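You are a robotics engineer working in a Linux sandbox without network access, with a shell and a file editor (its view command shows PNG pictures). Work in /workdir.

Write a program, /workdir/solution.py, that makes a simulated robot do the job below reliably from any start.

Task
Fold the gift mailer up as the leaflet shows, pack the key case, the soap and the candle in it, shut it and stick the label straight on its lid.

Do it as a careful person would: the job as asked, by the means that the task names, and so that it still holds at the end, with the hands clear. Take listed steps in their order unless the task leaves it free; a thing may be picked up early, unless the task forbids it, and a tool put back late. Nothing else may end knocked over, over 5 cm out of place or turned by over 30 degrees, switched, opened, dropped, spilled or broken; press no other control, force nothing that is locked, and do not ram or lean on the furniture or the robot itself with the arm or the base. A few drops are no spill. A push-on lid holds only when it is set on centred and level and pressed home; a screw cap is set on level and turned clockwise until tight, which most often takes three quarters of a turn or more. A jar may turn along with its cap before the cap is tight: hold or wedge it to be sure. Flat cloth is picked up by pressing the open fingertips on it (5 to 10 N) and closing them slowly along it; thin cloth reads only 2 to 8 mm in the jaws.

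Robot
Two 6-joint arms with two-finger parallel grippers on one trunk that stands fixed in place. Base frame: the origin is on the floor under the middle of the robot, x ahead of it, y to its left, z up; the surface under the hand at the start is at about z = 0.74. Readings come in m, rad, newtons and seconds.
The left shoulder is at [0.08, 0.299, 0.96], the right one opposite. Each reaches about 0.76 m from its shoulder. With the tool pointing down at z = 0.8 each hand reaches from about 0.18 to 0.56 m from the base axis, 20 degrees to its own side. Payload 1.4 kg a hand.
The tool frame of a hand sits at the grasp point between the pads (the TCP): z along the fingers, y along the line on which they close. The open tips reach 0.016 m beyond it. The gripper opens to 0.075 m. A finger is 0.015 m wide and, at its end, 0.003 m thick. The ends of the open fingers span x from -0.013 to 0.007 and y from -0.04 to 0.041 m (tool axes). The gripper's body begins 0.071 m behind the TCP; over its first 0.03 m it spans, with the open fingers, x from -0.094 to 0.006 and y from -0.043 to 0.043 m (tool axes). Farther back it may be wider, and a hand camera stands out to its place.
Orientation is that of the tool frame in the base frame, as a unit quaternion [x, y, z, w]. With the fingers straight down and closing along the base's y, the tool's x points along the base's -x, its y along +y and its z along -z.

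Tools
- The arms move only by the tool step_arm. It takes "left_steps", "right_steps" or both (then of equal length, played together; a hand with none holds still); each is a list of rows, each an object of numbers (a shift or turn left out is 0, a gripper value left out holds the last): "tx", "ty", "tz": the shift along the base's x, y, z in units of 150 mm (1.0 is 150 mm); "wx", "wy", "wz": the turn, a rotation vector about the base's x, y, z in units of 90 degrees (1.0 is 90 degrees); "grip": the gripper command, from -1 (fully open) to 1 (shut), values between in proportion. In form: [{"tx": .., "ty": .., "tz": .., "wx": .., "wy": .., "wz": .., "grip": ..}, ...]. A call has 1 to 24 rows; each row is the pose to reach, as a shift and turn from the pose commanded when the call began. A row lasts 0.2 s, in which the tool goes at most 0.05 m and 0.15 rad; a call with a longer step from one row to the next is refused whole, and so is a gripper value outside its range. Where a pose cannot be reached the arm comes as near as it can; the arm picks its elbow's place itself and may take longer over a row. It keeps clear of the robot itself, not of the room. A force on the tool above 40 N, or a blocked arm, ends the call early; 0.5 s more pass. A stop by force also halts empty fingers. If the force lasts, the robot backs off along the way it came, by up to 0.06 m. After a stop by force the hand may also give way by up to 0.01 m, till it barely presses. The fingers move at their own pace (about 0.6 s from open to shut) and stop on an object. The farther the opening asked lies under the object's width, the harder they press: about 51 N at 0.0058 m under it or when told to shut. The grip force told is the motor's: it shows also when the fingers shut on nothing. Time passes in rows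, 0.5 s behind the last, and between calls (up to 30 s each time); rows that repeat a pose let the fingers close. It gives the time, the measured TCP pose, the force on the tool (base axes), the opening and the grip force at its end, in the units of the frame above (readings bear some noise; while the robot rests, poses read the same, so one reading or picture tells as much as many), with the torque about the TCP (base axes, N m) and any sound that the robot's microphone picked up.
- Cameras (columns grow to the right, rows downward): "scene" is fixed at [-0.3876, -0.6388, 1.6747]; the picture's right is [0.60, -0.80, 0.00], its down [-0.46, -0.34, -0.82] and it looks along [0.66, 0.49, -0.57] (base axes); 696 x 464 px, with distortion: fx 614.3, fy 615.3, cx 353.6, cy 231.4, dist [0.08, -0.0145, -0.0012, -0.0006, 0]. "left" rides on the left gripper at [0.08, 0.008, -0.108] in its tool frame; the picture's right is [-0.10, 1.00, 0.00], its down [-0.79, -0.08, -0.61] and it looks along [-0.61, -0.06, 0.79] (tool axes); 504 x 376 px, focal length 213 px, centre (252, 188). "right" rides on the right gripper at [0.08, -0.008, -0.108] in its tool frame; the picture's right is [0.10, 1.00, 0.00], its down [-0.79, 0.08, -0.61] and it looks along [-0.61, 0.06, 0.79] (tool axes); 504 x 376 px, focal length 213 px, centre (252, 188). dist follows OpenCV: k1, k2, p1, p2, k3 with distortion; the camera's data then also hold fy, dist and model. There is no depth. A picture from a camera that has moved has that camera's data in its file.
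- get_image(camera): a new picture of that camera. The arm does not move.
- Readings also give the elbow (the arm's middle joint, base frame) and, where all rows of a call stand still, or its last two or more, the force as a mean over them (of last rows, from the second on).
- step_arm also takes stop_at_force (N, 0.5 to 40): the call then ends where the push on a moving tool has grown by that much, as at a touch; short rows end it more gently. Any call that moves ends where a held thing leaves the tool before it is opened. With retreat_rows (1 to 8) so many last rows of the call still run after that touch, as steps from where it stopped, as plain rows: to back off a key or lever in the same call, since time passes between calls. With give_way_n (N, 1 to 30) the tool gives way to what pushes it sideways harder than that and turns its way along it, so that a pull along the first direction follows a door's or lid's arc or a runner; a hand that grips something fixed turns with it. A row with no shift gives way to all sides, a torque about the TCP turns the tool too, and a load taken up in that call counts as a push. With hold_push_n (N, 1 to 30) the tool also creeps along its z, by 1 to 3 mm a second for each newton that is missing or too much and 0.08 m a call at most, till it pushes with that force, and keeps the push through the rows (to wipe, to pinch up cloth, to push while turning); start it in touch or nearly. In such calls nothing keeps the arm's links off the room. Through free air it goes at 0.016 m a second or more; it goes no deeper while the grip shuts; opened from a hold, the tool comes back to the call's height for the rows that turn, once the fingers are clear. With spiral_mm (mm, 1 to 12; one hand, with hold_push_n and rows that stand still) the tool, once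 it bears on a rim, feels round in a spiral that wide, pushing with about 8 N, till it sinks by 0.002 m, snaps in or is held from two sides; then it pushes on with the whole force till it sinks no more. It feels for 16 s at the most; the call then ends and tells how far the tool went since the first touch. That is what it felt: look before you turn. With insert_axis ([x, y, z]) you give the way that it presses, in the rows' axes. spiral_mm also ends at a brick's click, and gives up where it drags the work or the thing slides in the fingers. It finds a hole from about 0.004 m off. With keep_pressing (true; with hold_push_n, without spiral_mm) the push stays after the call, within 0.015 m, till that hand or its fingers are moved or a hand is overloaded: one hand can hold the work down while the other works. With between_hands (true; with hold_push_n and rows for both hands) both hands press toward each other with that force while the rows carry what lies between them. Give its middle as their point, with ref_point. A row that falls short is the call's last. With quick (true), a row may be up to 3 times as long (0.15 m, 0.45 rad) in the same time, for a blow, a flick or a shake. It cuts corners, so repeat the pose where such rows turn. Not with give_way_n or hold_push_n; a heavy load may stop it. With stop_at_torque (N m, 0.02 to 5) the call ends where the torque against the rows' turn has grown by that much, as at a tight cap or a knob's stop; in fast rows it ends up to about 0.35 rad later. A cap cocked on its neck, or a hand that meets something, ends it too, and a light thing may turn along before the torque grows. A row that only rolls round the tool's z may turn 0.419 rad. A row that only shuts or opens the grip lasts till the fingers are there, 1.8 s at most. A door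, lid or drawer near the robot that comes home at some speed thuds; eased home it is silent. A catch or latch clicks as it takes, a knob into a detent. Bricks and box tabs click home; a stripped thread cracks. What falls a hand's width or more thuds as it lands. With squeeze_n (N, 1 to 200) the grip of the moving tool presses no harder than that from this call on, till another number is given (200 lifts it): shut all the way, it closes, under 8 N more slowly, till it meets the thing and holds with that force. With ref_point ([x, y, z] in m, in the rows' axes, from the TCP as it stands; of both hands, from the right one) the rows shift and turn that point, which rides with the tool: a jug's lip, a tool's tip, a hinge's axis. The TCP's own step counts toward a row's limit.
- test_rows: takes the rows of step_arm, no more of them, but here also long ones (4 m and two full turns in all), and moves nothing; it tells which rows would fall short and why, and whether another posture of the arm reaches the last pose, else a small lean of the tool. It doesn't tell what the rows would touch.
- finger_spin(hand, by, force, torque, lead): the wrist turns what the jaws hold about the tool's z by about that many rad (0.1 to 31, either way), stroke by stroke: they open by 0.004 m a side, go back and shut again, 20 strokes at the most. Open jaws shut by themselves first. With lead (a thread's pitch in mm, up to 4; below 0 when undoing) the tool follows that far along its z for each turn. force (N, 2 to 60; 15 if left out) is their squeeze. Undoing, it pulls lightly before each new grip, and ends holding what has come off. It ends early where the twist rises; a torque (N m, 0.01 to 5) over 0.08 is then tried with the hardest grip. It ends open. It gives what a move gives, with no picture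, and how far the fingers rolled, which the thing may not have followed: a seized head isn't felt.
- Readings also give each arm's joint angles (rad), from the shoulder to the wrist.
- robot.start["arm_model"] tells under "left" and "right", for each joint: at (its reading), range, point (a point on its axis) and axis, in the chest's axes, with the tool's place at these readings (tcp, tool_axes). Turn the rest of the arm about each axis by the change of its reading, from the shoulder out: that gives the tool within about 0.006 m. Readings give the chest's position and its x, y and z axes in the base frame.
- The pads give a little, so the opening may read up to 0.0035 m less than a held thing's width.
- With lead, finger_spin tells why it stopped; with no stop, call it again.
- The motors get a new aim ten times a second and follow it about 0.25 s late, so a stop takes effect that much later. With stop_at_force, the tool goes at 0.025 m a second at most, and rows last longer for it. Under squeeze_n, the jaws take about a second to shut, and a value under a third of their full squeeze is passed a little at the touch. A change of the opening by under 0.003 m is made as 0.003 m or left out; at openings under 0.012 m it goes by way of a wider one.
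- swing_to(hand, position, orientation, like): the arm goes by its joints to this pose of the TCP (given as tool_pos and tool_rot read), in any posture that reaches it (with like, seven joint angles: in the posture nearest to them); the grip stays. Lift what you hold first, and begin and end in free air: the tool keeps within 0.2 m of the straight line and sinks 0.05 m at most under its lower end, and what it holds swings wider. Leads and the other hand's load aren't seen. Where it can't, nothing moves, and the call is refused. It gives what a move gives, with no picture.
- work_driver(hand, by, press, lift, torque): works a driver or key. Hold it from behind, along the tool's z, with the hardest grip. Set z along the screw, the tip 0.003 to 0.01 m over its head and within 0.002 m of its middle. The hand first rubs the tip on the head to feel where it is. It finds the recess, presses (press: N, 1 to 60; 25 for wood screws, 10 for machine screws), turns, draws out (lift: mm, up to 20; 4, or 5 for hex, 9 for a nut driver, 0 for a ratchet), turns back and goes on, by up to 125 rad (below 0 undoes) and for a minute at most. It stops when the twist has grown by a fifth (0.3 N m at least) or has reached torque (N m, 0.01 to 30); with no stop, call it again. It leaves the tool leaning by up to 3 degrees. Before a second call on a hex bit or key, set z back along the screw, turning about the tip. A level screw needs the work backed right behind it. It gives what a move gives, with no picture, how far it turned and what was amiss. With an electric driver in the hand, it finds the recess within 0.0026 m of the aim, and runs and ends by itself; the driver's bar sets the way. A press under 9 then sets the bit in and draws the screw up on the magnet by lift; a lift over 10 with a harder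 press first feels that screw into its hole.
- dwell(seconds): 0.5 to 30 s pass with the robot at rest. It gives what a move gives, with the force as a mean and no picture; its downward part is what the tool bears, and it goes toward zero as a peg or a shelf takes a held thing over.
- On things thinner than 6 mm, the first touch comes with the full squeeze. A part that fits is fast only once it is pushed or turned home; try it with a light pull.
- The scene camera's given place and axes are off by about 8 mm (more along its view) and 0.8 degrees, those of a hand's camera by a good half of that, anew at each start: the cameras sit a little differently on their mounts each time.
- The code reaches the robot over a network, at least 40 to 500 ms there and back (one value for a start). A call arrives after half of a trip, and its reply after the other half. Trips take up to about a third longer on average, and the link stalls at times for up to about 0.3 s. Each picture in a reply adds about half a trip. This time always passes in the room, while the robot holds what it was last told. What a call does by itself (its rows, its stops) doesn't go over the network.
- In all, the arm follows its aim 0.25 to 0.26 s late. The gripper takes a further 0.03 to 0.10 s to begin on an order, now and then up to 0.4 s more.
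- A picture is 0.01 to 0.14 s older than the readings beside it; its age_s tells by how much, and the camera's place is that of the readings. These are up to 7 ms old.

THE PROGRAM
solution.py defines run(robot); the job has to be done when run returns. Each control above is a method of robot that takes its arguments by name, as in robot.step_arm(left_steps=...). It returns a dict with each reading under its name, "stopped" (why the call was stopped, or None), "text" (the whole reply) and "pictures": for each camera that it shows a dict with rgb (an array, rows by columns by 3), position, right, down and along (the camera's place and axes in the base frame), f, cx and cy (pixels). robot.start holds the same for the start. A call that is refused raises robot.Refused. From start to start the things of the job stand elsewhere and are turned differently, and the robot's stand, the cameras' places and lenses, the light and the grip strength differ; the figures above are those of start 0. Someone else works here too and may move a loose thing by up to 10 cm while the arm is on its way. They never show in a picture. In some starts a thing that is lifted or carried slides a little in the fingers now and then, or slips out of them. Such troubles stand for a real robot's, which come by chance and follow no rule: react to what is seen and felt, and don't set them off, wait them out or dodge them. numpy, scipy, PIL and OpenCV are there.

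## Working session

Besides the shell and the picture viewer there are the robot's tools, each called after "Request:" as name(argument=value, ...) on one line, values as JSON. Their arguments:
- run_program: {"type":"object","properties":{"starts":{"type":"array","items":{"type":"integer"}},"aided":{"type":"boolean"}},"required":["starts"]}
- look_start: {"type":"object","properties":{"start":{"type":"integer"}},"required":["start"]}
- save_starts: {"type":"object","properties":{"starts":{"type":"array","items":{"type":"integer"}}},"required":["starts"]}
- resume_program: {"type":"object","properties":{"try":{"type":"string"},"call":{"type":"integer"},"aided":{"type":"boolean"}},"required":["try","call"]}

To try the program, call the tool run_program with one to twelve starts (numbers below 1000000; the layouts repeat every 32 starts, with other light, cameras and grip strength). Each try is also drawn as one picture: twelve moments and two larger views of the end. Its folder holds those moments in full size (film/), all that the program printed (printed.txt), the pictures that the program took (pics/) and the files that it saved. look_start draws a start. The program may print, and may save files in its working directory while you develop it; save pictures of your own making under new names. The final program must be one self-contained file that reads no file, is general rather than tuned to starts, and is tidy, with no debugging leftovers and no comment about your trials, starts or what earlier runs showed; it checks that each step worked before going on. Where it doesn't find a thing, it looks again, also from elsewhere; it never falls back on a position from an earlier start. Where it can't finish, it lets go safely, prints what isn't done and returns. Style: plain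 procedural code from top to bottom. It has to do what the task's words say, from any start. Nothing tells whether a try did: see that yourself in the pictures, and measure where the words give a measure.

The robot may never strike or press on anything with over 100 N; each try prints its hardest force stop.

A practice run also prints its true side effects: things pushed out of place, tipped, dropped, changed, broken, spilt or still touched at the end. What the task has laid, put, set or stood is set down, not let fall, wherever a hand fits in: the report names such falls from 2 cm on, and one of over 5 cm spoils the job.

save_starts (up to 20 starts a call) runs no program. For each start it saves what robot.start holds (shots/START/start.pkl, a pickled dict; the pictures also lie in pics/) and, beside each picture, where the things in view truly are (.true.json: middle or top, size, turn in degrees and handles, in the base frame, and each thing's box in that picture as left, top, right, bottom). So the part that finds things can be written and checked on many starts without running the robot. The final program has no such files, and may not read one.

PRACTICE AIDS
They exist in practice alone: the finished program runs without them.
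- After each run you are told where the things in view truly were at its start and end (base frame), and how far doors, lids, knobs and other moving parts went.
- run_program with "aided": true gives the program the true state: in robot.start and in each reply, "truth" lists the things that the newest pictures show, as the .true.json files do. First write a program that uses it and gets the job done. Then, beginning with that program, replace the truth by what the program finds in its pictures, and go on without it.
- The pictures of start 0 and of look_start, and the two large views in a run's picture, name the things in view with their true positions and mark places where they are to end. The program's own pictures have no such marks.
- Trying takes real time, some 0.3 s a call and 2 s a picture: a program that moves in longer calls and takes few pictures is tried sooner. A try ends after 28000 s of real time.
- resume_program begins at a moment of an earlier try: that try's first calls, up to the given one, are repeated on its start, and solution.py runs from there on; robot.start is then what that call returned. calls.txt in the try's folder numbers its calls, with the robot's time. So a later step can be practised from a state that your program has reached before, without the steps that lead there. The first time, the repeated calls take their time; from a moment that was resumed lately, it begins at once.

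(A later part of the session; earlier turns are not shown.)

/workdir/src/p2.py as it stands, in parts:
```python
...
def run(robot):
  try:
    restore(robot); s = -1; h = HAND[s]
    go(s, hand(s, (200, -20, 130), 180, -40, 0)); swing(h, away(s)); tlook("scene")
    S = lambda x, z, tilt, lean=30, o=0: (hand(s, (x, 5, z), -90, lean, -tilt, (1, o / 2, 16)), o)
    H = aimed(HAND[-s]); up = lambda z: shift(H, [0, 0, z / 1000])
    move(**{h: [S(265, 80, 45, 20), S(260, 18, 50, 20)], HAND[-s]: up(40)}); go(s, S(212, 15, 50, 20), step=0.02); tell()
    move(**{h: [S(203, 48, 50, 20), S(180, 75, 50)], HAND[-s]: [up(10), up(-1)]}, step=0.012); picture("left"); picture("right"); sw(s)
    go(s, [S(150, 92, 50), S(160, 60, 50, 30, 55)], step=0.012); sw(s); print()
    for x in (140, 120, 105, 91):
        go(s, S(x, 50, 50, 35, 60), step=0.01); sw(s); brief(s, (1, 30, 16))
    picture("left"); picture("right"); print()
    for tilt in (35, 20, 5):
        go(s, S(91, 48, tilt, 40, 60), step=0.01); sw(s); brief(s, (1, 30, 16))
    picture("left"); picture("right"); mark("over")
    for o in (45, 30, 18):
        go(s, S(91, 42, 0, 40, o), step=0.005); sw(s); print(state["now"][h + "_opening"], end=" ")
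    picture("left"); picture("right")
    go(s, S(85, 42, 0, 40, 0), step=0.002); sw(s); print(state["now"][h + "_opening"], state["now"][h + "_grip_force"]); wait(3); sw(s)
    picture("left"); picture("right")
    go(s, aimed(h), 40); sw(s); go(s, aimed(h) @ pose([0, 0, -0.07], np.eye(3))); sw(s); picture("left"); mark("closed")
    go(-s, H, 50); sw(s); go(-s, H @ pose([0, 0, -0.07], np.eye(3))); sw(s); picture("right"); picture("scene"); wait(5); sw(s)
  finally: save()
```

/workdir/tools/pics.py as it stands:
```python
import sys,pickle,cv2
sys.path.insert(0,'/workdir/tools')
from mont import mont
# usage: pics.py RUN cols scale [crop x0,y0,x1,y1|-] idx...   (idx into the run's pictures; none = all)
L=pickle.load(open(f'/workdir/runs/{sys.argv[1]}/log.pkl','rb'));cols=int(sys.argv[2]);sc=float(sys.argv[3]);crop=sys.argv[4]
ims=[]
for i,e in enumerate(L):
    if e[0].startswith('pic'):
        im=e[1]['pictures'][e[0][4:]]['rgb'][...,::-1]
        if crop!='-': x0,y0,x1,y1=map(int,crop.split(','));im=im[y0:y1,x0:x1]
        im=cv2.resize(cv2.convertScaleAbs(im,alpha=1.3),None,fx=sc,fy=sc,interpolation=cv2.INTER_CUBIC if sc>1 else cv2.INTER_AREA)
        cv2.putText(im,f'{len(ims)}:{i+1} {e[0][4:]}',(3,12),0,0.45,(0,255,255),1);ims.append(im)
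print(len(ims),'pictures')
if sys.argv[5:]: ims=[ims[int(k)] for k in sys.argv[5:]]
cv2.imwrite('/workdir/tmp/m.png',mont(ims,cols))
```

```bash
cd /workdir; cat src/kin.py src/calib.py; cat tools/m.sh tools/b.sh tools/ck.py tools/dry.py
```

```text
import numpy as np, cv2
from scipy.spatial.transform import Rotation as Rot

SIDE = {"left": 1.0, "right": -1.0}
Q_LOW = np.array([-2.583, -1.536, 0.035, -1.536, 0.035, -2.059])
Q_HIGH = np.array([3.019, 2.059, 3.054, 1.536, 3.107, 2.059])
Q_REF = np.array([0, 0, np.pi / 2, 0, np.pi / 2, 0])
EX, EY, EZ = np.eye(3)

def unit(v):
    v = np.asarray(v, float)
    return v / np.linalg.norm(v)

def rot(axis, deg):
    return cv2.Rodrigues(unit(axis) * np.radians(deg))[0]

def pose(p, R):
    T = np.eye(4); T[:3, :3] = R; T[:3, 3] = p
    return T

def inv(T):
    return pose(-T[:3, :3].T @ T[:3, 3], T[:3, :3].T)

def apply(T, pts):
    return np.asarray(pts, float) @ T[:3, :3].T + T[:3, 3]

def frame(z, x):
    z = unit(z); x = np.asarray(x, float); x = unit(x - z * (x @ z))
    return np.column_stack([x, np.cross(z, x), z])

def joint_lines(hand):
    s = SIDE[hand]; y = 0.3 * s
    pts = np.array([[0.06, y, 0.96], [0.08, y, 0.96], [0.08, y, 1.224], [0.325, y, 1.284], [0.399, y, 1.284], [0.399, y, 1.284]])
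    axes = np.array([[0, 0, -s], [0, 1, 0], [0, 1, 0], [0, 1, 0], [0, 0, s], [-s, 0, 0]], float)
    return pts, axes

def fk(hand, q, full=False):
    pts, axes = joint_lines(hand)
    T = np.eye(4); P = []; A = []
    for i in range(6):
        p = apply(T, pts[i]); a = T[:3, :3] @ axes[i]; P.append(p); A.append(a)
        r = cv2.Rodrigues(a * (q[i] - Q_REF[i]))[0]
        T = pose(p - r @ p, r) @ T
    T = T @ np.array([[0, 0, 1, 0.5653], [0, 1, 0, 0.3 * SIDE[hand]], [-1, 0, 0, 1.240], [0, 0, 0, 1]])
    return (T, np.array(P), np.array(A)) if full else T

def ik(hand, T):
    s = SIDE[hand]; p = T[:3, 3]; x, z = T[:3, 0], T[:3, 2]
    w = p - 0.1663 * z - 0.044 * x - [0.06, 0.3 * s, 0.96]
    yaw = np.arctan2(w[1], w[0])
    er = np.array([np.cos(yaw), np.sin(yaw), 0]); et = np.cross(EZ, er)
    bend = np.arcsin(np.clip(z @ et, -1, 1))
    pitch = np.arctan2(-z[2], z @ er)
    if pitch < -np.pi / 2: pitch += 2 * np.pi
    r = np.hypot(w[0], w[1]) - 0.02 - 0.074 * np.cos(pitch); h = w[2] + 0.074 * np.sin(pitch)
    a, b = 0.264, np.hypot(0.245, 0.06); d = np.hypot(r, h)
    c = (a * a + d * d - b * b) / (2 * a * d)
    if abs(c) > 1: return None
    q2 = np.arctan2(r, h) - np.arccos(c)
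    fore = np.arctan2(-(h - a * np.cos(q2)), r - a * np.sin(q2)) + np.arctan2(0.06, 0.245)
    if fore < -np.pi: fore += 2 * np.pi
    x0 = -np.sin(pitch) * er - np.cos(pitch) * EZ
    roll = np.arctan2(np.cross(x0, x) @ z, x0 @ x)
    return np.array([-s * yaw, q2, fore - q2 + np.pi / 2, pitch - fore, np.pi / 2 + s * bend, -s * roll])

def margin(hand, T):
    q = ik(hand, T)
    return -9.0 if q is None else float(min((q - Q_LOW).min(), (Q_HIGH - q).min()))
from scipy import ndimage
TABLE = 0.74
CARD = 0.0026
TIP = np.array([0.001, 0, 0.016])
FINGER = np.array([(6.1, 56.9, -40.1), (6.7, 44.6, -12.5), (7.2, 40.8, 6.4), (5.7, 40.2, 15.9), (5.0, 37.8, 15.9), (-5.2, 37.7, 16.1), (-18.8, 38.1, 3.5), (-34.3, 38.7, -17.7)]) / 1000
PART = {"left": np.arange(0, 24), "right": np.arange(24, 48), "scene": np.arange(48, 54), "box": np.arange(54, 57)}
ARM_MEAN = np.r_[np.zeros(12), 0, 0.0006, 0.0001, 0.002, 0.001, 0, 0.0016, 0, -0.0013, 0, -0.008, 0]
ARM_SPREAD = np.r_[0.02, 0.02, 0.02, 0.035, 0.03, 0.04, 0.003, 0.003, 0.005, 0.006, 0.006, 0.006, 1e-5, 0.0004, 0.0008, 0.002, 0.002, 1e-5, 0.005, 0.003, 0.002, 0.009, 0.005, 0.001]
PLAY = np.array([0.002, 0.001, 0.001, 0.002, 0.003, 0.004])
est = {"x": np.r_[ARM_MEAN, ARM_MEAN, np.zeros(9)], "P": np.diag(np.r_[ARM_SPREAD, ARM_SPREAD, 0.008, 0.008, 0.014, 0.01, 0.01, 0.01, 1, 1, 1] ** 2), "mount": {}}

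def twist(v):
    return pose(v[:3], cv2.Rodrigues(np.asarray(v[3:], float))[0])
def untwist(T):
    return np.r_[T[:3, 3], Rot.from_matrix(T[:3, :3]).as_rotvec()]
def weight_torques(hand, q):
    T, P, A = fk(hand, q, True)
    at = np.array([(P[1] + P[2]) / 2, (P[2] + P[3]) / 2, 0.3 * P[3] + 0.7 * P[4], apply(T, [-0.044, 0, -0.15]), apply(T, [-0.04, 0, -0.085])])
    w = 9.81 * np.array([1.47, 0.98, 0.47, 0.4, 0.7])
    out = np.zeros(6)
    for i in range(1, 6):
        arm = w[i - 1:] @ (at[i - 1:] - P[i])
        out[i] = arm[0] * A[i][1] - arm[1] * A[i][0]
    return out
def foot_error(hand, a):
    foot = pose([0.06, 0.3 * SIDE[hand], 0.96], np.eye(3))
    return foot @ twist(a[18:24]) @ inv(foot)
def true_tool(hand, q, x=None):
    a = (est["x"] if x is None else x)[PART[hand]]
    return foot_error(hand, a) @ fk(hand, q + a[:6] + a[12:18] * weight_torques(hand, q))
def motor_angles(hand, T):
    a = est["x"][PART[hand]]
    q = ik(hand, inv(foot_error(hand, a)) @ T)
    return None if q is None else q - a[:6] - a[12:18] * weight_torques(hand, q)
def box_pose(x=None):
    b = (est["x"] if x is None else x)[PART["box"]]
    return twist([b[0], b[1], TABLE, 0, 0, b[2]])
def camera(p, x=None):
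    x = est["x"] if x is None else x
    if p["name"] == "scene":
        return given_camera(p) @ twist(x[PART["scene"]])
    return true_tool(p["name"], p["q"], x) @ est["mount"][p["name"]] @ twist(x[PART[p["name"]]][6:12])
def given_camera(p):
    return pose(p["position"], frame(p["along"], p["right"]))
def project(p, C, pts):
    v = apply(inv(C), pts); z = np.maximum(v[..., 2], 1e-3)
    x, y = v[..., 0] / z, v[..., 1] / z
    if "dist" in p:
        k1, k2, p1, p2, k3 = p["dist"]; r2 = np.minimum(x * x + y * y, 1.5); g = 1 + r2 * (k1 + r2 * (k2 + r2 * k3))
        x, y = x * g + 2 * p1 * x * y + p2 * (r2 + 2 * x * x), y * g + p1 * (r2 + 2 * y * y) + 2 * p2 * x * y
    return np.stack([x * p["f"] + p["cx"], y * p.get("fy", p["f"]) + p["cy"]], -1)
def sample(img, uv, fill=np.nan):
    return ndimage.map_coordinates(img, [uv[..., 1], uv[..., 0]], order=1, cval=fill)
def prepare(name, raw, readings):
    p = dict(raw, name=name)
    if name != "scene":
        p["q"] = np.delete(readings[name + "_joint angles"], 2); p["opening"] = readings[name + "_opening"]
    rgb = cv2.GaussianBlur(p["rgb"].astype(np.float32), (0, 0), 0.6)
    cool = 0.6 * rgb[..., 1] + 0.4 * rgb[..., 2]
    p["cool"] = cool - rgb[..., 0]; p["teal"] = p["cool"] / (cool + rgb[..., 0] + 10); p["grey"] = rgb.mean(2)
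    return p
def top_view(p, C, img, xs, ys, z):
    X, Y = np.meshgrid(xs, ys, indexing="ij"); W = np.dstack([X, Y, X * 0 + z])
    out = sample(img, project(p, C, W)); out[apply(inv(C), W)[..., 2] < 0.03] = np.nan
    return out
def across(p, C, pts, tangents):
    uv = project(p, C, pts); t = project(p, C, pts + tangents * 1e-3) - uv
    t /= np.linalg.norm(t, axis=1)[:, None] + 1e-12
    return uv, np.c_[-t[:, 1], t[:, 0]]
def kalman(J, miss, R):
    K = est["P"] @ J.T @ np.linalg.inv(J @ est["P"] @ J.T + R)
    est["x"] = est["x"] + K @ miss
    P = est["P"] - K @ J @ est["P"]; est["P"] = (P + P.T) / 2
def box_may_move(shift, turn):
    i = PART["box"]; est["P"][i, i] += np.array([shift, shift, np.radians(turn)]) ** 2

def fit_mount(hand, pics):
    p = pics[0]; cover = np.mean([np.abs(k["cool"]) for k in pics], 0); C0 = est["mount"][hand]
    pts, tan = [], []
    for s in (1, -1):
        G = FINGER * [1, s, 1]
        for a, b, n in zip(G, G[1:], (8, 8, 8, 2, 3, 8, 8)):
            pts += [a + (b - a) * (i + 0.5) / n for i in range(n)]; tan += [unit(b - a) * s] * n
    pts, tan = np.array(pts), np.array(tan)
    uv, nv = across(p, C0, pts, tan)
    grid = np.array([(a, b) for a in range(-18, 19) for b in range(-18, 19)])
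    score = np.clip(sample(cover, uv + grid[:, None] + 3 * nv, 0) - sample(cover, uv + grid[:, None] - 3 * nv, 0), -15, 15).sum(1)
    m = np.r_[-grid[score.argmax()] * 0.15 / p["f"], 0, 0, 0, 0]; prior = 1 / ARM_SPREAD[6:12] ** 2
    for reach in (5, 4, 3, 2.5):
        uv, nv = across(p, C0 @ twist(m), pts, tan)
        v = sample(cover, uv[:, None] + np.linspace(-reach, reach, 21)[None, :, None] * nv[:, None], 0)
        low, high = v[:, :2].mean(1), v[:, -2:].mean(1)
        off = (0.5 - np.clip((v - low[:, None]) / (high - low + 1e-6)[:, None], 0, 1).mean(1)) * 2.1 * reach
        w = ((high > low + 12) & (low < 0.45 * high)) / (1 + (3 * off / reach) ** 2)
        J = np.stack([((project(p, C0 @ twist(m + e * 1e-5), pts) - uv) * nv).sum(1) / 1e-5 for e in np.eye(6)], 1)
        H = J.T @ (J * w[:, None]) + np.diag(prior)
        m = m + np.linalg.solve(H, J.T @ (w * off) - prior * m)
    if w.sum() < 30:
        return False
    i = PART[hand][6:12]; est["x"][i] = m; est["P"][np.ix_(i, i)] = np.linalg.inv(H)
    return True

HALF = np.array([(0, -109.6), (8.0, -112.6), (11.2, -120.4), (85, -120.4), (85, -118.6), (107.6, -116.9), (132.2, -102.5), (132.2, -58), (130, -53),
    (157.6, -52.3), (157.4, -48.8), (231.5, -45.7), (231.5, 45.7), (157.4, 48.8), (157.6, 52.3), (130, 53), (132.2, 58), (132.2, 102.5), (107.6, 116.9),
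    (85, 118.3), (85, 120.4), (78.7, 123.4), (91.6, 126.6), (106.2, 133.8), (122.3, 147.7), (136.8, 166.5), (136.8, 192.7), (77.9, 213.8), (78, 220),
    (72.3, 220), (72.1, 263.4), (67.6, 275.7), (55.3, 283.2), (0, 283.2)]) / 1000
BLANK = np.vstack([HALF, HALF[-2:0:-1] * [-1, 1]])
def match_blank(views, centre, span, yaws):
    """Best (x, y, yaw) of the flat blank in the pictures, and the share of its area that is seen to be card."""
    res = 0.004; n = 75; m = int(span / res)
    xs = centre[0] + res * np.arange(-n - m, n + m + 1); ys = centre[1] + res * np.arange(-n - m, n + m + 1)
    vote = 0
    for p in views:
        t = top_view(p, camera(p), p["teal"], xs, ys, TABLE + CARD); vote = vote + (t > 0.12) * 1.0 - (t < -0.1)
    vote = np.clip(vote, -1, 1).astype(np.float32); best = (-1, None)
    for yaw in yaws:
        shape = np.zeros((2 * n + 1, 2 * n + 1), np.float32)
        cv2.fillPoly(shape, [np.round((BLANK @ rot(EZ, yaw)[:2, :2].T / res + n)[:, ::-1] * 8).astype(np.int32)], 1, shift=3)
        score = cv2.matchTemplate(vote, shape, cv2.TM_CCORR) / shape.sum()
        if score.max() > best[0]:
            best = (score.max(), np.r_[centre[:2] + (np.array(np.unravel_index(score.argmax(), score.shape)) - m) * res, np.radians(yaw)])
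    return best[1], best[0]
def edge_samples(poly, step):
    P, T = [], []
    for a, b in zip(poly, np.roll(poly, -1, 0)):
        L = np.linalg.norm(b - a)
        if L < 0.0075: continue
        n = max(1, int((L - 0.004) / step)); d = (b - a) / L
        P += [a + d * (0.002 + (i + 0.5) / n * (L - 0.004)) for i in range(n)]; T += [d] * n
    return np.array(P), np.array(T)
def find_edges(p, uv, nv, reach):
    s = np.arange(-reach - 3, reach + 3.01, 0.5); k = 5
    at = uv[:, None] + s[None, :, None] * nv[:, None]
    t = sample(p["teal"], at); cool = np.nan_to_num(sample(p["cool"], at))
    good = (t[:, :-2 * k] > 0.12) & (t[:, 2 * k:] < -0.1)
    score = np.where(good, np.nan_to_num(t[:, k - 1:-k - 1] - t[:, k + 1:-k + 1]) * (1 - 0.3 * np.abs(s[k:-k]) / reach), 0)
    j = score.argmax(1) + k
    seg = cool[np.arange(len(uv))[:, None], j[:, None] + np.arange(-k, k + 1)]
    high, low = seg[:, :2].mean(1), seg[:, -2:].mean(1)
    return s[j] - 2.75 + 0.5 * np.clip((seg - low[:, None]) / (high - low + 1e-6)[:, None], 0, 1).sum(1), score.max(1) > 0.03
def view_model(p):
    """The camera in the mailer's frame, how it depends on the estimate, and the scatter that the joints' play adds."""
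    def seen(x, pic=p): return inv(box_pose(x)) @ camera(pic, x)
    C = seen(est["x"]); J = np.zeros((6, len(est["x"]))); R = np.diag([2e-4] * 3 + [5e-4] * 3) ** 2
    for i in np.r_[PART[p["name"]], PART["box"]]:
        x = est["x"].copy(); x[i] += 1e-5; J[:, i] = untwist(inv(C) @ seen(x)) / 1e-5
    if p["name"] != "scene":
        Jq = J[:, PART[p["name"]][:6]] * PLAY; R = R + Jq @ Jq.T
    return C, J, R
def fit_flat(p, search=True):
    C0, Jx, R = view_model(p); C = C0
    if search:
        b = est["x"][PART["box"]]
        found, share = match_blank([p], b, 0.06, np.degrees(b[2]) + np.arange(-10, 11, 2))
        if share < 0.1: return None
        C = inv(twist([*found[:2], TABLE, 0, 0, found[2]])) @ camera(p)
    P, T = edge_samples(BLANK, 0.004); P = np.c_[P, np.full(len(P), CARD)]; T = np.c_[T, np.zeros(len(T))]
    prior = np.linalg.inv(Jx @ est["P"] @ Jx.T + R); m = untwist(inv(C0) @ C)
    for reach in (14, 10, 6, 4, 3, 3):
        C = C0 @ twist(m); uv, nv = across(p, C, P, T)
        off, ok = find_edges(p, uv, nv, reach); ok &= apply(inv(C), P)[:, 2] > 0.03
        if ok.sum() < 25: return None
        J = np.stack([((project(p, C0 @ twist(m + e * 1e-5), P) - uv) * nv).sum(1) / 1e-5 for e in np.eye(6)], 1)[ok]; off = off[ok]; d = np.zeros(6)
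        for _ in range(5):
            w = 1 / (1 + ((off - J @ d) / max(0.5, reach / 5)) ** 2)
            H = J.T @ (J * w[:, None]) / 0.5 ** 2
            d = np.linalg.solve(H + prior, J.T @ (w * off) / 0.5 ** 2 - prior @ m)
        m = m + d
    if w.sum() < 25 or w.mean() < 0.6: return None
    Hi = np.linalg.inv(H + 1e-4 * prior)
    kalman(Jx, m + Hi @ prior @ m, Hi + R)
    return w.sum(), w.mean(), float(m @ prior @ m)
#!/bin/bash
# montage of the last run's pictures: m.sh cols scale [idx...]
cd /workdir; r=$(ls runs | tail -1); c=$1; s=$2; shift 2; python3 tools/pics.py $r $c $s - "$@"
#!/bin/bash
# build solution.py from the named source parts
cd /workdir/src; cat "$@" > ../solution.py; cd ..; python3 -m py_compile solution.py && echo built
import sys,pickle,base64,zlib
run,n=sys.argv[1],int(sys.argv[2])
L=pickle.load(open(f'/workdir/runs/{run}/log.pkl','rb'));e=L[n-1]
assert e[0]=='step',e[0]
open('/workdir/src/saved.py','w').write('SAVED = %r\n'%base64.b64encode(zlib.compress(pickle.dumps((e[2],e[4],n)))).decode())
import sys; sys.path.insert(0,'/workdir/tools')
import body, numpy as np, inspect, io, contextlib
from scipy.spatial.transform import Rotation as Rot
g={};exec(compile(open('/workdir/solution.py').read(),'solution.py','exec'),g)
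op={'left':0.0,'right':0.0};out=[]
def now():
    r={'stopped':None,'text':'','truth':[],'time':0}
    for h,T in g['state']['aim'].items():
        r.update({h+'_tool_pos':T[:3,3],h+'_tool_rot':Rot.from_matrix(T[:3,:3]).as_quat(),h+'_opening':max(op[h],0.002),h+'_wrist_force':np.zeros(3),h+'_moment':np.zeros(3),h+'_grip_force':0})
    return r
def line(): return [f.lineno for f in inspect.stack() if f.filename=='solution.py'][-1]
def play(paths,options):
    for h,p in paths.items(): op[h]=p[-1][1]/1000; g['state']['opening'][h]=p[-1][1]
    paths={h:[k[0] for k in p] for h,p in paths.items()}
    for h,p in paths.items():
        sl=[body.slack(h,T) for T in p];k=int(np.argmin(sl))
        if sl[k]<0.1: out.append(f'line {line()} {h} slack {sl[k]:.2f} row {k+1}/{len(p)} {body.reach(h,p[k])}')
    n=len(next(iter(paths.values())));best=(999,)
    for i in sorted({*range(0,n,4),n-1}):
        T={h:paths[h][i] if h in paths else g['state']['aim'][h] for h in op}
        if np.linalg.norm(T['left'][:3,3]-T['right'][:3,3])<0.3: best=min(best,body.vs_hand(*[body.cloud(h,g['true_tool'](h,g['ik'](h,T[h])),round(op[h],2)) for h in op]))
    if best[0]<25: out.append(f'line {line()} hands {best}')
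    for h,p in paths.items(): g['state']['aim'][h]=p[-1]
    g['state']['now']=now();return g['state']['now']
class R:
    start=None
    def dwell(s,**k): return now()
    def swing_to(s,**k): return now()
g.update(play=play)
for n in 'picture fit_flat truth save note look tell tlook'.split(): g[n]=lambda *a,**k:None
r0=g['restore']
def restore(robot): r0(robot); g['state']['now']=now()
g['restore']=restore
try:
    with contextlib.redirect_stdout(io.StringIO()): g['run'](R())
except Exception as e:
    import traceback;out.append('line %s %r'%([f.lineno for f in traceback.extract_tb(e.__traceback__) if f.filename=='solution.py'][:1],e))
src=open('/workdir/solution.py').read().split('\n')
for o in out:
    print(o)
    try: print('      ',src[int(o.split()[1].strip('[]'))-1].strip()[:110])
    except Exception: pass
print('dry done')
```

```bash
cd /workdir; ls runs/034_start9/pics | head -40; cat runs/034_start9/printed.txt | head -5; tools/m.sh 4 0.75
```

```text
200_scene.json
200_scene.png
205_left.json
205_left.png
206_right.json
206_right.png
212_left.json
212_left.png
213_right.json
213_right.png
218_left.json
218_left.png
219_right.json
219_right.png
224_left.json
224_left.png
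225_right.json
225_right.png
228_left.json
228_left.png
229_right.json
229_right.png
232_left.json
232_left.png
237_right.json
237_right.png
238_scene.json
238_scene.png
 [15 -8 18|-14 -3 -1.9] lfe=96 lo=3 fr=76 ba=46
<30.3 15.4 8.9 95.5 0.2 90.0 None> <43.7 9.3 3.8 95.5 0.2 89.6 None> 
<48.3 9.9 4.3 95.5 0.2 89.7 None> (-141 4.0 50.3|-2 -1 2)<61.6 6.0 1.3 95.5 0.2 89.4 None> (-123 6.2 49.2|-4 -2 3)STOPPED 170 stopped in row 2 (left hand): the force on the tool passed its limit at 40 N (the readings are from after the stop); the commanded pose is now the measured one
<63.9 5.9 1.2 95.5 0.2 89.4 None> (-121 7.4 49.3|0 -1 1)STOPPED 171 stopped in row 3 (left hand): the force on the tool passed its limit at 40 N (the readings are from after the stop); the commanded pose is now the measured one
<68.4 5.7 1.0 95.5 0.2 89.4 None> (-117 8.4 49.0|1 -2 1)
14 pictures
```

View /workdir/tmp/m.png

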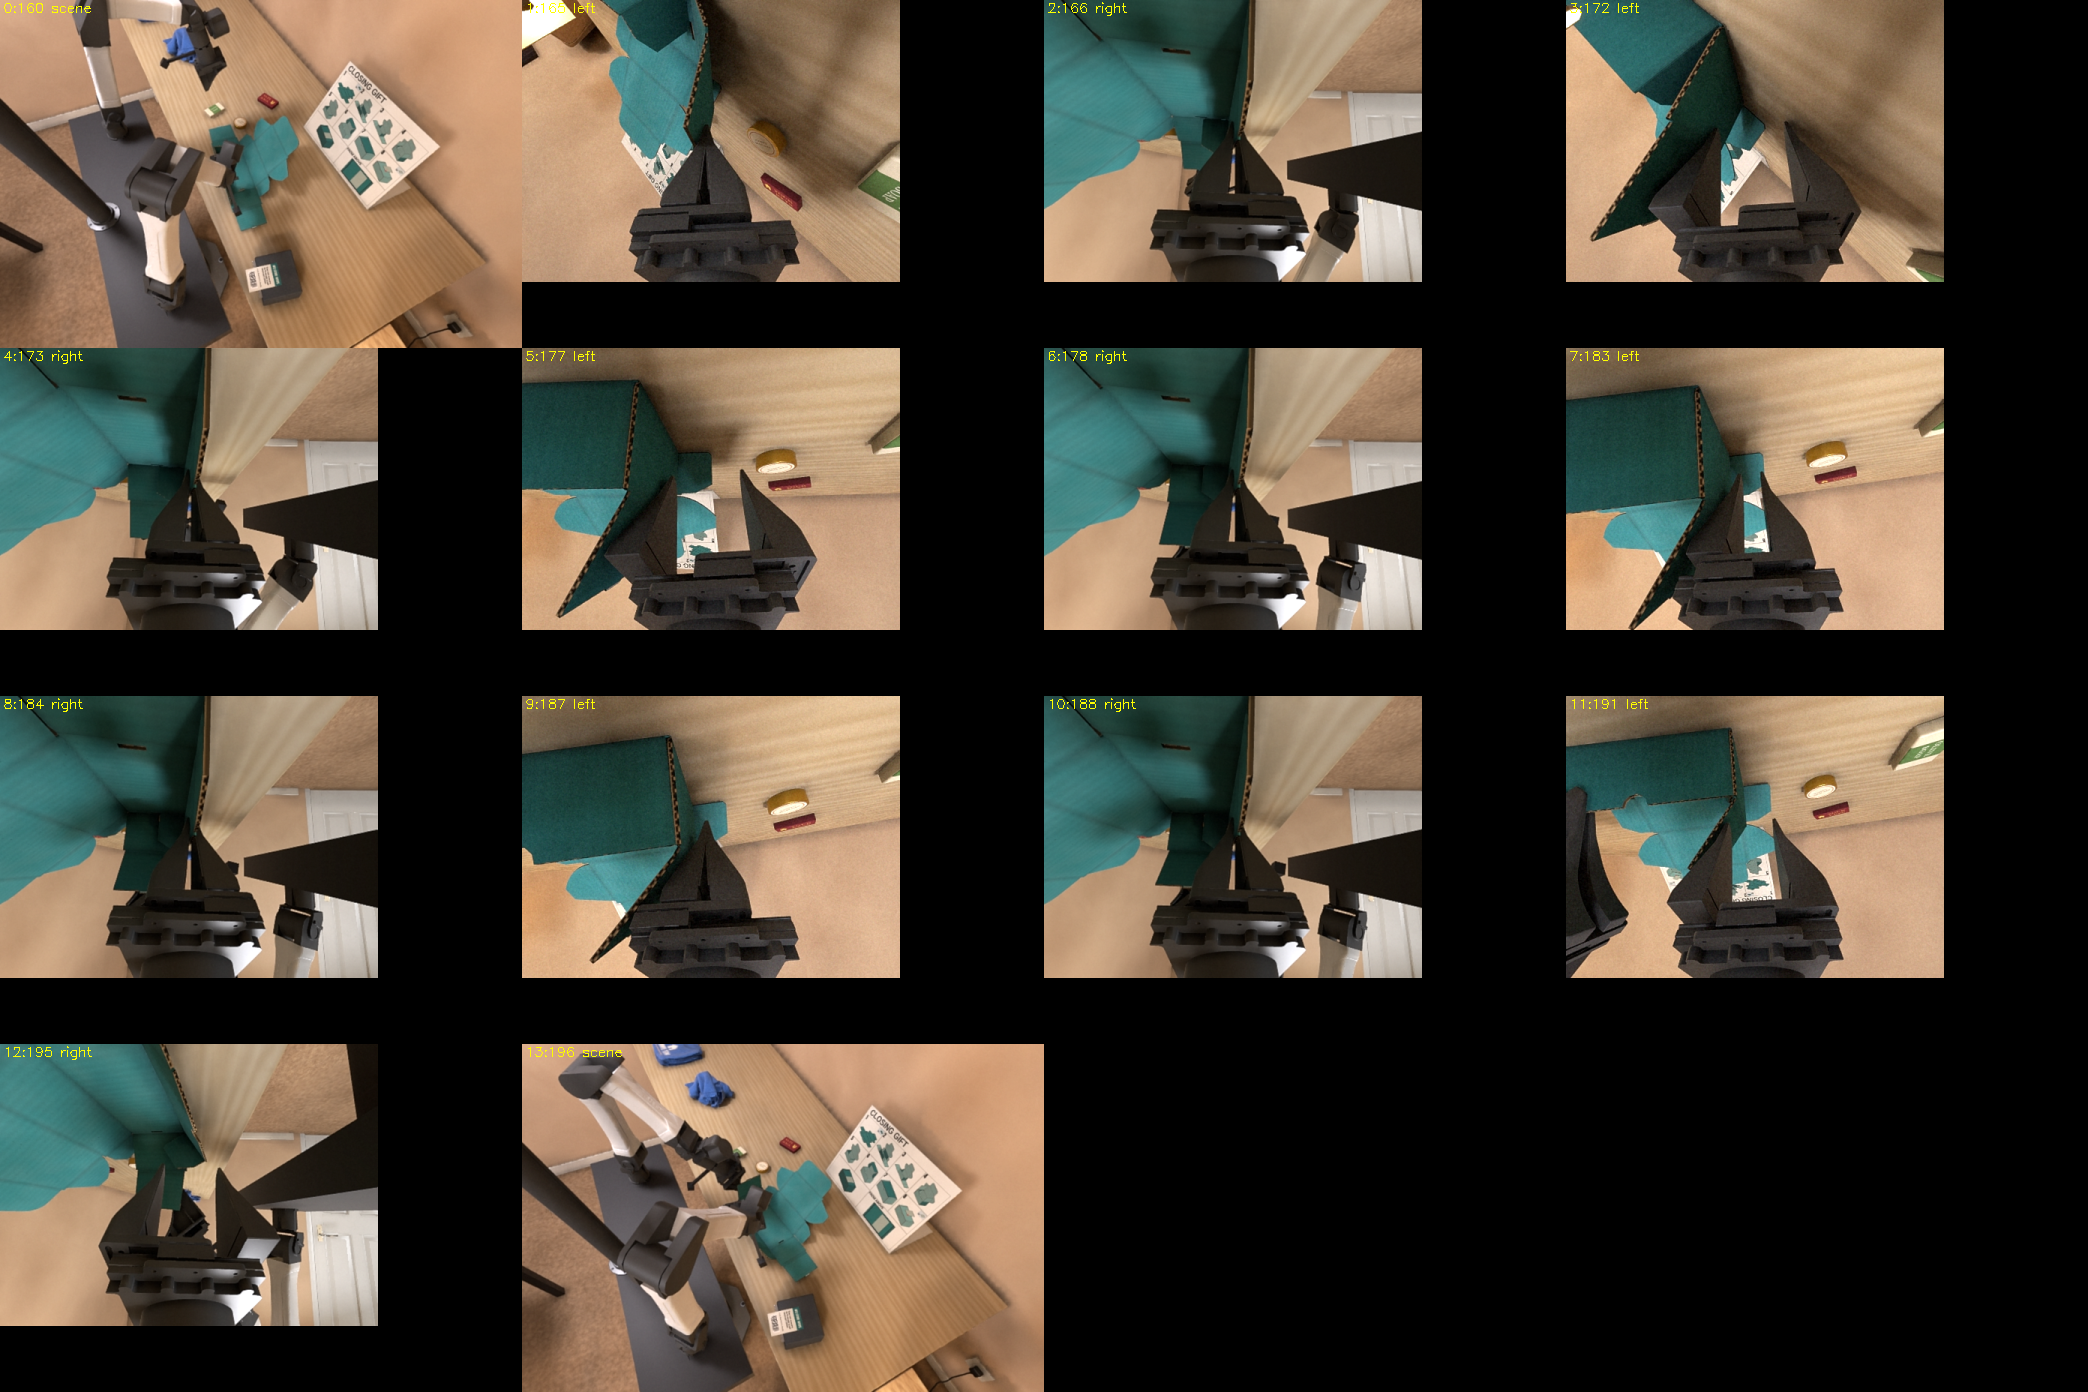

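```bash
cd /workdir; sed -i 's|(1, o / 2, 16)), o)|(1, -o / 2, 16)), o)|; s|brief(s, (1, 30, 16))|brief(s, (1, -30, 16))|g' src/p2.py; tools/b.sh kin.py calib.py box.py mot.py dev.py saved.py p2.py; python3 tools/dry.py; sed -n 1,117p tools/body.py
```

```text
built
dry done
import sys; sys.path.insert(0,'/workdir/tools')
from common import *
from scipy.spatial import ConvexHull, cKDTree
G=load('kin.py','calib.py','box.py','mot.py'); apply,inv,pose,rot,fk,ik=[G[k] for k in 'apply inv pose rot fk ik'.split()]
def boxp(x,y,z): return np.array([(a,b,c) for a in x for b in y for c in z],float)
def cyl(a,b,r,n=12):
    a,b=np.array(a,float),np.array(b,float);d=(b-a)/np.linalg.norm(b-a);u=np.cross(d,[.3,.5,.8]);u/=np.linalg.norm(u);v=np.cross(d,u)
    return np.array([p+r*(np.cos(t)*u+np.sin(t)*v) for p in(a,b) for t in np.arange(n)*2*np.pi/n])
def hand_parts(opening):
    o=opening*500;P={}
    sec=[(16,-5,6,2.5,2.5),(3.5,-19,7,3,4),(-18,-36,6.5,4,10),(-32,-60,6,5,16),(-42,-94,6,6,19),(-58,-94,6,8,22)]
    for s in(1,-1):
        for i,(a,b) in enumerate(zip(sec,sec[1:])):
            P[f'finger{s}_{i}']=np.array([p for z,x0,x1,t0,t1 in(a,b) for p in((x0,s*o,z),(x1,s*o,z),(x0,s*(o+t0),z),(x1,s*(o+t1),z))])
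    P['rail']=boxp((-94,6),(-43,43),(-58,-90));P['motor']=cyl((-44,0,-90),(-44,0,-145),29)
    P['wrist']=cyl((-44,0,-145),(-44,0,-195),30)
    P['stalk']=cyl((-20,0,-120),(85,0,-121),6);P['camera']=boxp((76,100),(-16,16),(-104,-130))
    return {k:v/1000 for k,v in P.items()}
def arm_parts(hand,T,opening):
    P={k:apply(T,v) for k,v in hand_parts(opening).items()}
    q=ik(hand,T)
    if q is not None:
        _,J,A=fk(hand,q,True);w=apply(T,[-0.044,0,-0.1663])
        a5=A[4]*G['SIDE'][hand];P['j5']=cyl(w+a5*0.03,w+a5*0.09,0.033);P['j4']=cyl(J[3]-A[3]*0.035,J[3]+A[3]*0.035,0.032);P['l4']=cyl(J[3],w+a5*0.05,0.024)
        up=np.cross(J[3]-J[2],A[3]);P['fore']=cyl(J[2]+(J[3]-J[2])*0.2+0.045*up/np.linalg.norm(up),J[3],0.03);P['upper']=cyl(J[1],J[2],0.034)
    return P
def draw(im,p,C,parts,col=(0,255,255),sc=1):
    for v in parts.values():
        if (apply(inv(C),v)[:,2]<0.02).any(): continue
        uv=G['project'](p,C,v)*sc+(sc-1)/2
        cv2.polylines(im,[cv2.convexHull((uv*8).astype(np.int32))],True,col,1,cv2.LINE_AA,3)
def overlay(L,i,sc=1):
    e=L[i];n=e[0][4:];r=[k for k in L[:i] if k[0]=='step'][-1][1];G['est'].update(L[-1][4]);p=G['prepare'](n,e[1]['pictures'][n],r);C=G['camera'](p)
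    im=cv2.resize(cv2.convertScaleAbs(p['rgb'][...,::-1],alpha=1.8),None,fx=sc,fy=sc,interpolation=cv2.INTER_CUBIC)
    for h in('left','right'):
        if h!=n: draw(im,p,C,arm_parts(h,G['true_tool'](h,np.delete(r[h+'_joint angles'],2)),r[h+'_opening']),sc=sc)
    return im
def surface(v,step):
    H=ConvexHull(v,qhull_options='QJ');out=[]
    for a,b,c in v[H.simplices]:
        n=int(max(np.linalg.norm(b-a),np.linalg.norm(c-a))/step)+1
        i,j=np.meshgrid(np.arange(n+1),np.arange(n+1));k=i+j<=n
        out.append(a+np.outer(i[k]/n,b-a)+np.outer(j[k]/n,c-a))
    out=np.vstack(out);return out[np.unique(np.round(out/step*1.3).astype(int),axis=0,return_index=True)[1]]
_c={};TILT=[np.eye(4)]
def cloud(hand,T,opening):
    key=round(opening,3)
    if key not in _c:
        _c[key]={}
        for k,v in hand_parts(opening).items():
            n={'finger1':'f+','finger-1':'f-'}.get(k.split('_')[0],k)
            if k.endswith('_0'): n='tip'+n[1]
            _c[key][n]=np.vstack([_c[key].get(n,np.zeros((0,3))),surface(v,0.0015 if k.endswith('_0') else 0.003 if n[0]=='f' else 0.006)])
    out={k:apply(T,v) for k,v in _c[key].items()}
    for k,v in arm_parts(hand,T,opening).items():
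        if k in('j5','j4','l4','fore'):
            a,b=v[:12],v[12:];out[k]=np.vstack([a+(b-a)*t for t in np.linspace(0,1,int(np.linalg.norm(b[0]-a[0])/0.01)+2)]+[a*0.5+a.mean(0)*0.5,b*0.5+b.mean(0)*0.5])
    return out
def poly_dist(xy,poly):
    a=np.array(poly)/1000;d=np.roll(a,-1,0)-a;r=xy[:,None]-a
    t=np.clip((r*d).sum(2)/(d*d).sum(1),0,1);D=np.linalg.norm(r-t[...,None]*d,axis=2).min(1)
    return np.where((d[:,0]*r[...,1]-d[:,1]*r[...,0]>=0).all(1),0,D)
def vs_box(cl,folds,limit=8):
    B=G['box_pose']()@TILT[0];out={}
    names=np.concatenate([[k]*len(v) for k,v in cl.items()]);pts=np.vstack(list(cl.values()))
    for n,T in G['panel_poses'](folds).items():
        v=apply(inv(B@T),pts);k=np.abs(v[:,2]-0.0014)<limit/1000+0.002
        if not k.any(): continue
        d=np.hypot(poly_dist(v[k,:2],G['PANELS'][n][2]),np.maximum(0,np.abs(v[k,2]-0.0014)-0.0013))*1000
        for part in set(names[k][d<limit]): out[f'{part}/{n}']=round(float(d[names[k]==part].min()),0)
    for k,v in cl.items():
        z=(v[:,2].min()-0.74)*1000
        if z<limit and not k.startswith('tip') and not(k[0]=='f' and k[1] in'+-' and z>2): out[k+'/table']=round(z)
    return out
def vs_hand(a,b):
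    nb=np.concatenate([[k]*len(v) for k,v in b.items()]);t=cKDTree(np.vstack(list(b.values())));best=(999,'')
    for k,v in a.items():
        d,i=t.query(v,distance_upper_bound=0.08)
        if d.min()*1000<best[0]: best=(round(d.min()*1000),k+'/'+nb[i[d.argmin()]])
    return best
def reach(hand,T):
    q=ik(hand,T)
    if q is None: return 'UNREACH'
    m=np.minimum(q-G['Q_LOW'],G['Q_HIGH']-q);w=apply(T,[-0.044,0,-0.1663])
    return ('' if m.min()>0.12 else f'J{m.argmin()+1}:{m.min():.2f} ')+('' if q[2]>0.45 else f'straight{q[2]:.2f} ')+('' if w[0]>0.215 else f'wrist x={w[0]:.3f}')
def setbox(x,y,yaw): G['est']['x'][:48]=0; G['est']['x'][54:57]=[x,y,np.radians(yaw)]
def report(tag,folds,left=None,right=None,limit=6):
    cl={h:cloud(h,*v) for h,v in(('left',left),('right',right)) if v};s=f'{tag}:'
    for h,v in(('left',left),('right',right)):
        if v: s+=f' {h[0].upper()}[{reach(h,v[0])} '+' '.join(f'{k}={d:.0f}' for k,d in sorted(vs_box(cl[h],folds,limit).items()))+']'
    if len(cl)==2: s+=' gap %s %s'%vs_hand(cl['left'],cl['right'])
    print(s)
def sketch(folds,left=None,right=None,views=((0,-89),(-90,0),(180,0)),S=1.1,w=520,h=400):
    B=G['box_pose']()@TILT[0];ims=[]
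    for az,el in views:
        f=np.array([np.cos(np.radians(el))*np.cos(np.radians(az)),np.cos(np.radians(el))*np.sin(np.radians(az)),np.sin(np.radians(el))]);r=G['unit'](np.cross(f,[0,0,1]));d=np.cross(f,r)
        c=B[:3,3]+[0,0,0.12];U=lambda v:(np.c_[(v-c)@r,(v-c)@d]*1000*S+[w/2,h/2]);items=[]
        for n,T in G['panel_poses'](folds).items():
            v=apply(B@T,np.c_[np.array(G['PANELS'][n][2])/1000,np.full(len(G['PANELS'][n][2]),0.0014)]);items.append((v,(190,190,90)))
        for hd,v,col in(('left',left,(150,150,255)),('right',right,(150,230,150))):
            if v: items+=[(k,col) for k in arm_parts(hd,*v).values()]
        im=np.full((h,w,3),255,'u1')
        for v,col in sorted(items,key=lambda k:-(k[0]@f).mean()):
            H=cv2.convexHull((U(v)*8).astype(np.int32));o=im.copy();cv2.fillPoly(o,[H],col,cv2.LINE_AA,3);im=cv2.addWeighted(o,.6,im,.4,0);cv2.polylines(im,[H],True,(60,60,60),1,cv2.LINE_AA,3)
        ims.append(im)
    return ims
tool,facing,W=G['tool'],G['facing'],G['on_box']
hand,sincos=G['hand'],G['sincos']
def rep(tag,folds,*hs,limit=6):
    report(tag,folds,limit=limit,**{G['HAND'][s]:(T,o/1000) for s,T,o in hs})
def sk(folds,*hs,**k): return sketch(folds,**{G['HAND'][s]:(T,o/1000) for s,T,o in hs},**k)
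def slack(h,T):
    q=ik(h,T)
    if q is None: return -1
    w=apply(T,[-0.044,0,-0.1663])
    return min(np.minimum(q-G['Q_LOW'],G['Q_HIGH']-q).min(),(q[2]-0.35),(w[0]-0.205)*8)
about,HAND=G['about'],G['HAND']
```

Request:
resume_program(try="033_start9", call=157, aided=true)

```text
start 9: the program ran to its end; ended at 372 s after 40 calls; force stops 0; side effects: gift box front is still touched; picture: runs/035_start9/film.png
truly, at the start (base frame, m): gift mailer middle [0.353, 0.012, 0.741], turned -91.0 degrees; key case middle [0.653, 0.314, 0.748], turned 112.0 degrees; gift mailer inside top [0.357, 0.012, 0.743], turned -91.0 degrees; soap middle [0.425, 0.365, 0.748], turned 13.0 degrees; candle middle [0.485, 0.252, 0.749], turned -59.0 degrees; label middle [0.29, -0.354, 0.815], turned -105.0 degrees; label feeder middle [0.327, -0.364, 0.777], turned -105.0 degrees; gift mailer left inner wall middle [0.359, 0.21, 0.741], turned to -0.0 degrees (shut 90.0, open 0.0); gift mailer left wall top middle [0.358, 0.173, 0.741], turned to -0.0 degrees (shut 90.0, open 0.0); gift mailer left outer wall middle [0.357, 0.135, 0.741], turned to -0.0 degrees (shut 90.0, open 0.0); gift mailer left front ear middle [0.272, 0.122, 0.741], turned to -0.0 degrees (shut 90.0, open 0.0); gift mailer left back ear middle [0.441, 0.118, 0.741], turned to 0.0 degrees (shut 90.0, open 0.0); gift mailer front wall middle [0.268, 0.014, 0.741], turned to 0.0 degrees (shut 90.0, open 0.0); gift mailer left lid wing middle [0.526, 0.11, 0.741], turned to 0.0 degrees (shut 90.0, open 0.0); gift mailer back wall middle [0.44, 0.01, 0.741], turned to -0.0 degrees (shut 90.0, open 0.0); gift mailer right inner wall middle [0.348, -0.186, 0.741], turned to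 -0.0 degrees (shut 90.0, open 0.0)
truly, at the end (base frame, m): gift mailer middle [0.388, 0.044, 0.76], turned -97.0 degrees; key case middle [0.653, 0.314, 0.748], turned 112.0 degrees; gift mailer inside top [0.392, 0.044, 0.76], turned -97.0 degrees; soap middle [0.425, 0.365, 0.748], turned 13.0 degrees; candle middle [0.491, 0.251, 0.749], turned -55.0 degrees; label middle [0.29, -0.354, 0.815], turned -105.0 degrees; gift mailer left front ear middle [0.363, 0.134, 0.816], turned to 89.0 degrees (shut 90.0, open 0.0); gift mailer right front ear middle [0.317, -0.055, 0.811], turned to 1.0 degrees (shut 90.0, open 0.0); gift mailer front wall middle [0.33, 0.052, 0.811], turned to 52.7 degrees (shut 90.0, open 0.0); gift mailer left inner wall middle [0.426, 0.138, 0.827], turned to 52.4 degrees (shut 90.0, open 0.0); gift mailer left outer wall middle [0.411, 0.152, 0.785], turned to 51.6 degrees (shut 90.0, open 0.0); gift mailer left wall top middle [0.425, 0.171, 0.813], turned to 56.7 degrees (shut 90.0, open 0.0); gift mailer right outer wall middle [0.372, -0.078, 0.761], turned to 0.1 degrees (shut 90.0, open 0.0); gift mailer right wall top middle [0.367, -0.115, 0.761], turned to 0.1 degrees (shut 90.0, open 0.0); gift mailer right inner wall middle [0.362, -0.152, 0.761], turned to 0.1 degrees (shut 90.0, open 0.0); gift mailer left back ear middle [0.479, 0.141, 0.754], turned to 0.2 degrees (shut 90.0, open 0.0)
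truly, parts that move: gift mailer left inner wall turns from 90 (shut) to 0 (open) degrees: -0 at the start, -0.2 to 93.5 on the way, 52.4 at the end; gift mailer left wall top turns from 90 (shut) to 0 (open) degrees: -0 at the start, -0.2 to 99.9 on the way, 56.7 at the end; gift mailer left outer wall turns from 90 (shut) to 0 (open) degrees: -0 at the start, -0 to 90.6 on the way, 51.6 at the end; gift mailer left front ear turns from 90 (shut) to 0 (open) degrees: -0 at the start, -0 to 96.6 on the way, 89 at the end; gift mailer left back ear turns from 90 (shut) to 0 (open) degrees: 0 at the start, 0 to 0.2 on the way, 0.2 at the end; gift mailer front wall turns from 90 (shut) to 0 (open) degrees: 0 at the start, 0 to 89.9 on the way, 52.7 at the end; gift mailer left lid wing turns from 90 (shut) to 0 (open) degrees: 0 at the start, 0 to 0.4 on the way, 0.4 at the end; gift mailer back wall turns from 90 (shut) to 0 (open) degrees: -0 at the start, -0 to 45.9 on the way, 44.7 at the end
 [15 -8 18|-15 -3 -1.7] lfe=96 lo=3 fr=76 ba=46
<29.4 17.2 8.6 95.5 0.2 89.9 None> <66.9 12.9 5.2 95.5 0.2 89.6 None> 
<82.0 11.8 4.2 95.5 0.2 89.6 None> (-141 6.6 50.3|-1 2 -0)<90.5 16.9 6.9 95.5 0.2 89.6 None> (-122 8.1 50.9|-1 -0 2)<90.6 35.7 10.9 96.5 0.2 89.6 None> (-110 8.5 49.4|-2 1 2)<90.5 46.8 11.1 96.6 0.2 89.6 44.6> (-94 8.4 51.3|-2 0 0)
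<90.5 67.3 10.9 96.6 0.2 89.6 44.6> (-92 8.5 50.3|-0 0 -0)<90.5 84.4 10.9 96.6 0.2 89.6 44.6> (-91 9.3 49.5|-2 -1 1)<90.5 97.4 10.9 96.5 0.2 89.6 44.6> (-90 8.4 50.9|-1 -2 2)MARK over 179
<90.5 99.9 26.5 96.3 0.2 89.7 44.6> 0.0455 <90.5 99.5 44.6 95.2 0.2 89.7 44.6> 0.0304 STOPPED 182 stopped in row 2 (left hand): the held thing left the tool; the commanded pose is now the measured one
<90.5 85.0 80.0 95.0 0.2 89.6 44.6> 0.0162 <90.5 79.2 88.6 94.6 0.2 89.6 44.6> 0.0145 57.7
<90.5 76.5 92.9 94.3 0.2 89.6 44.6> <87.7 74.3 73.8 89.3 0.2 89.7 44.6> <51.8 56.9 52.5 89.0 None 89.7 44.7> MARK closed 192
<51.6 56.8 52.4 89.0 None 53.1 None> <51.6 56.8 52.4 89.0 0.2 52.8 None> <51.6 56.7 52.4 89.0 0.2 52.7 None>
```

```bash
cd /workdir; tools/m.sh 3 1.0 5 6 7 8 9 10 11 12
```

```text
14 pictures
```

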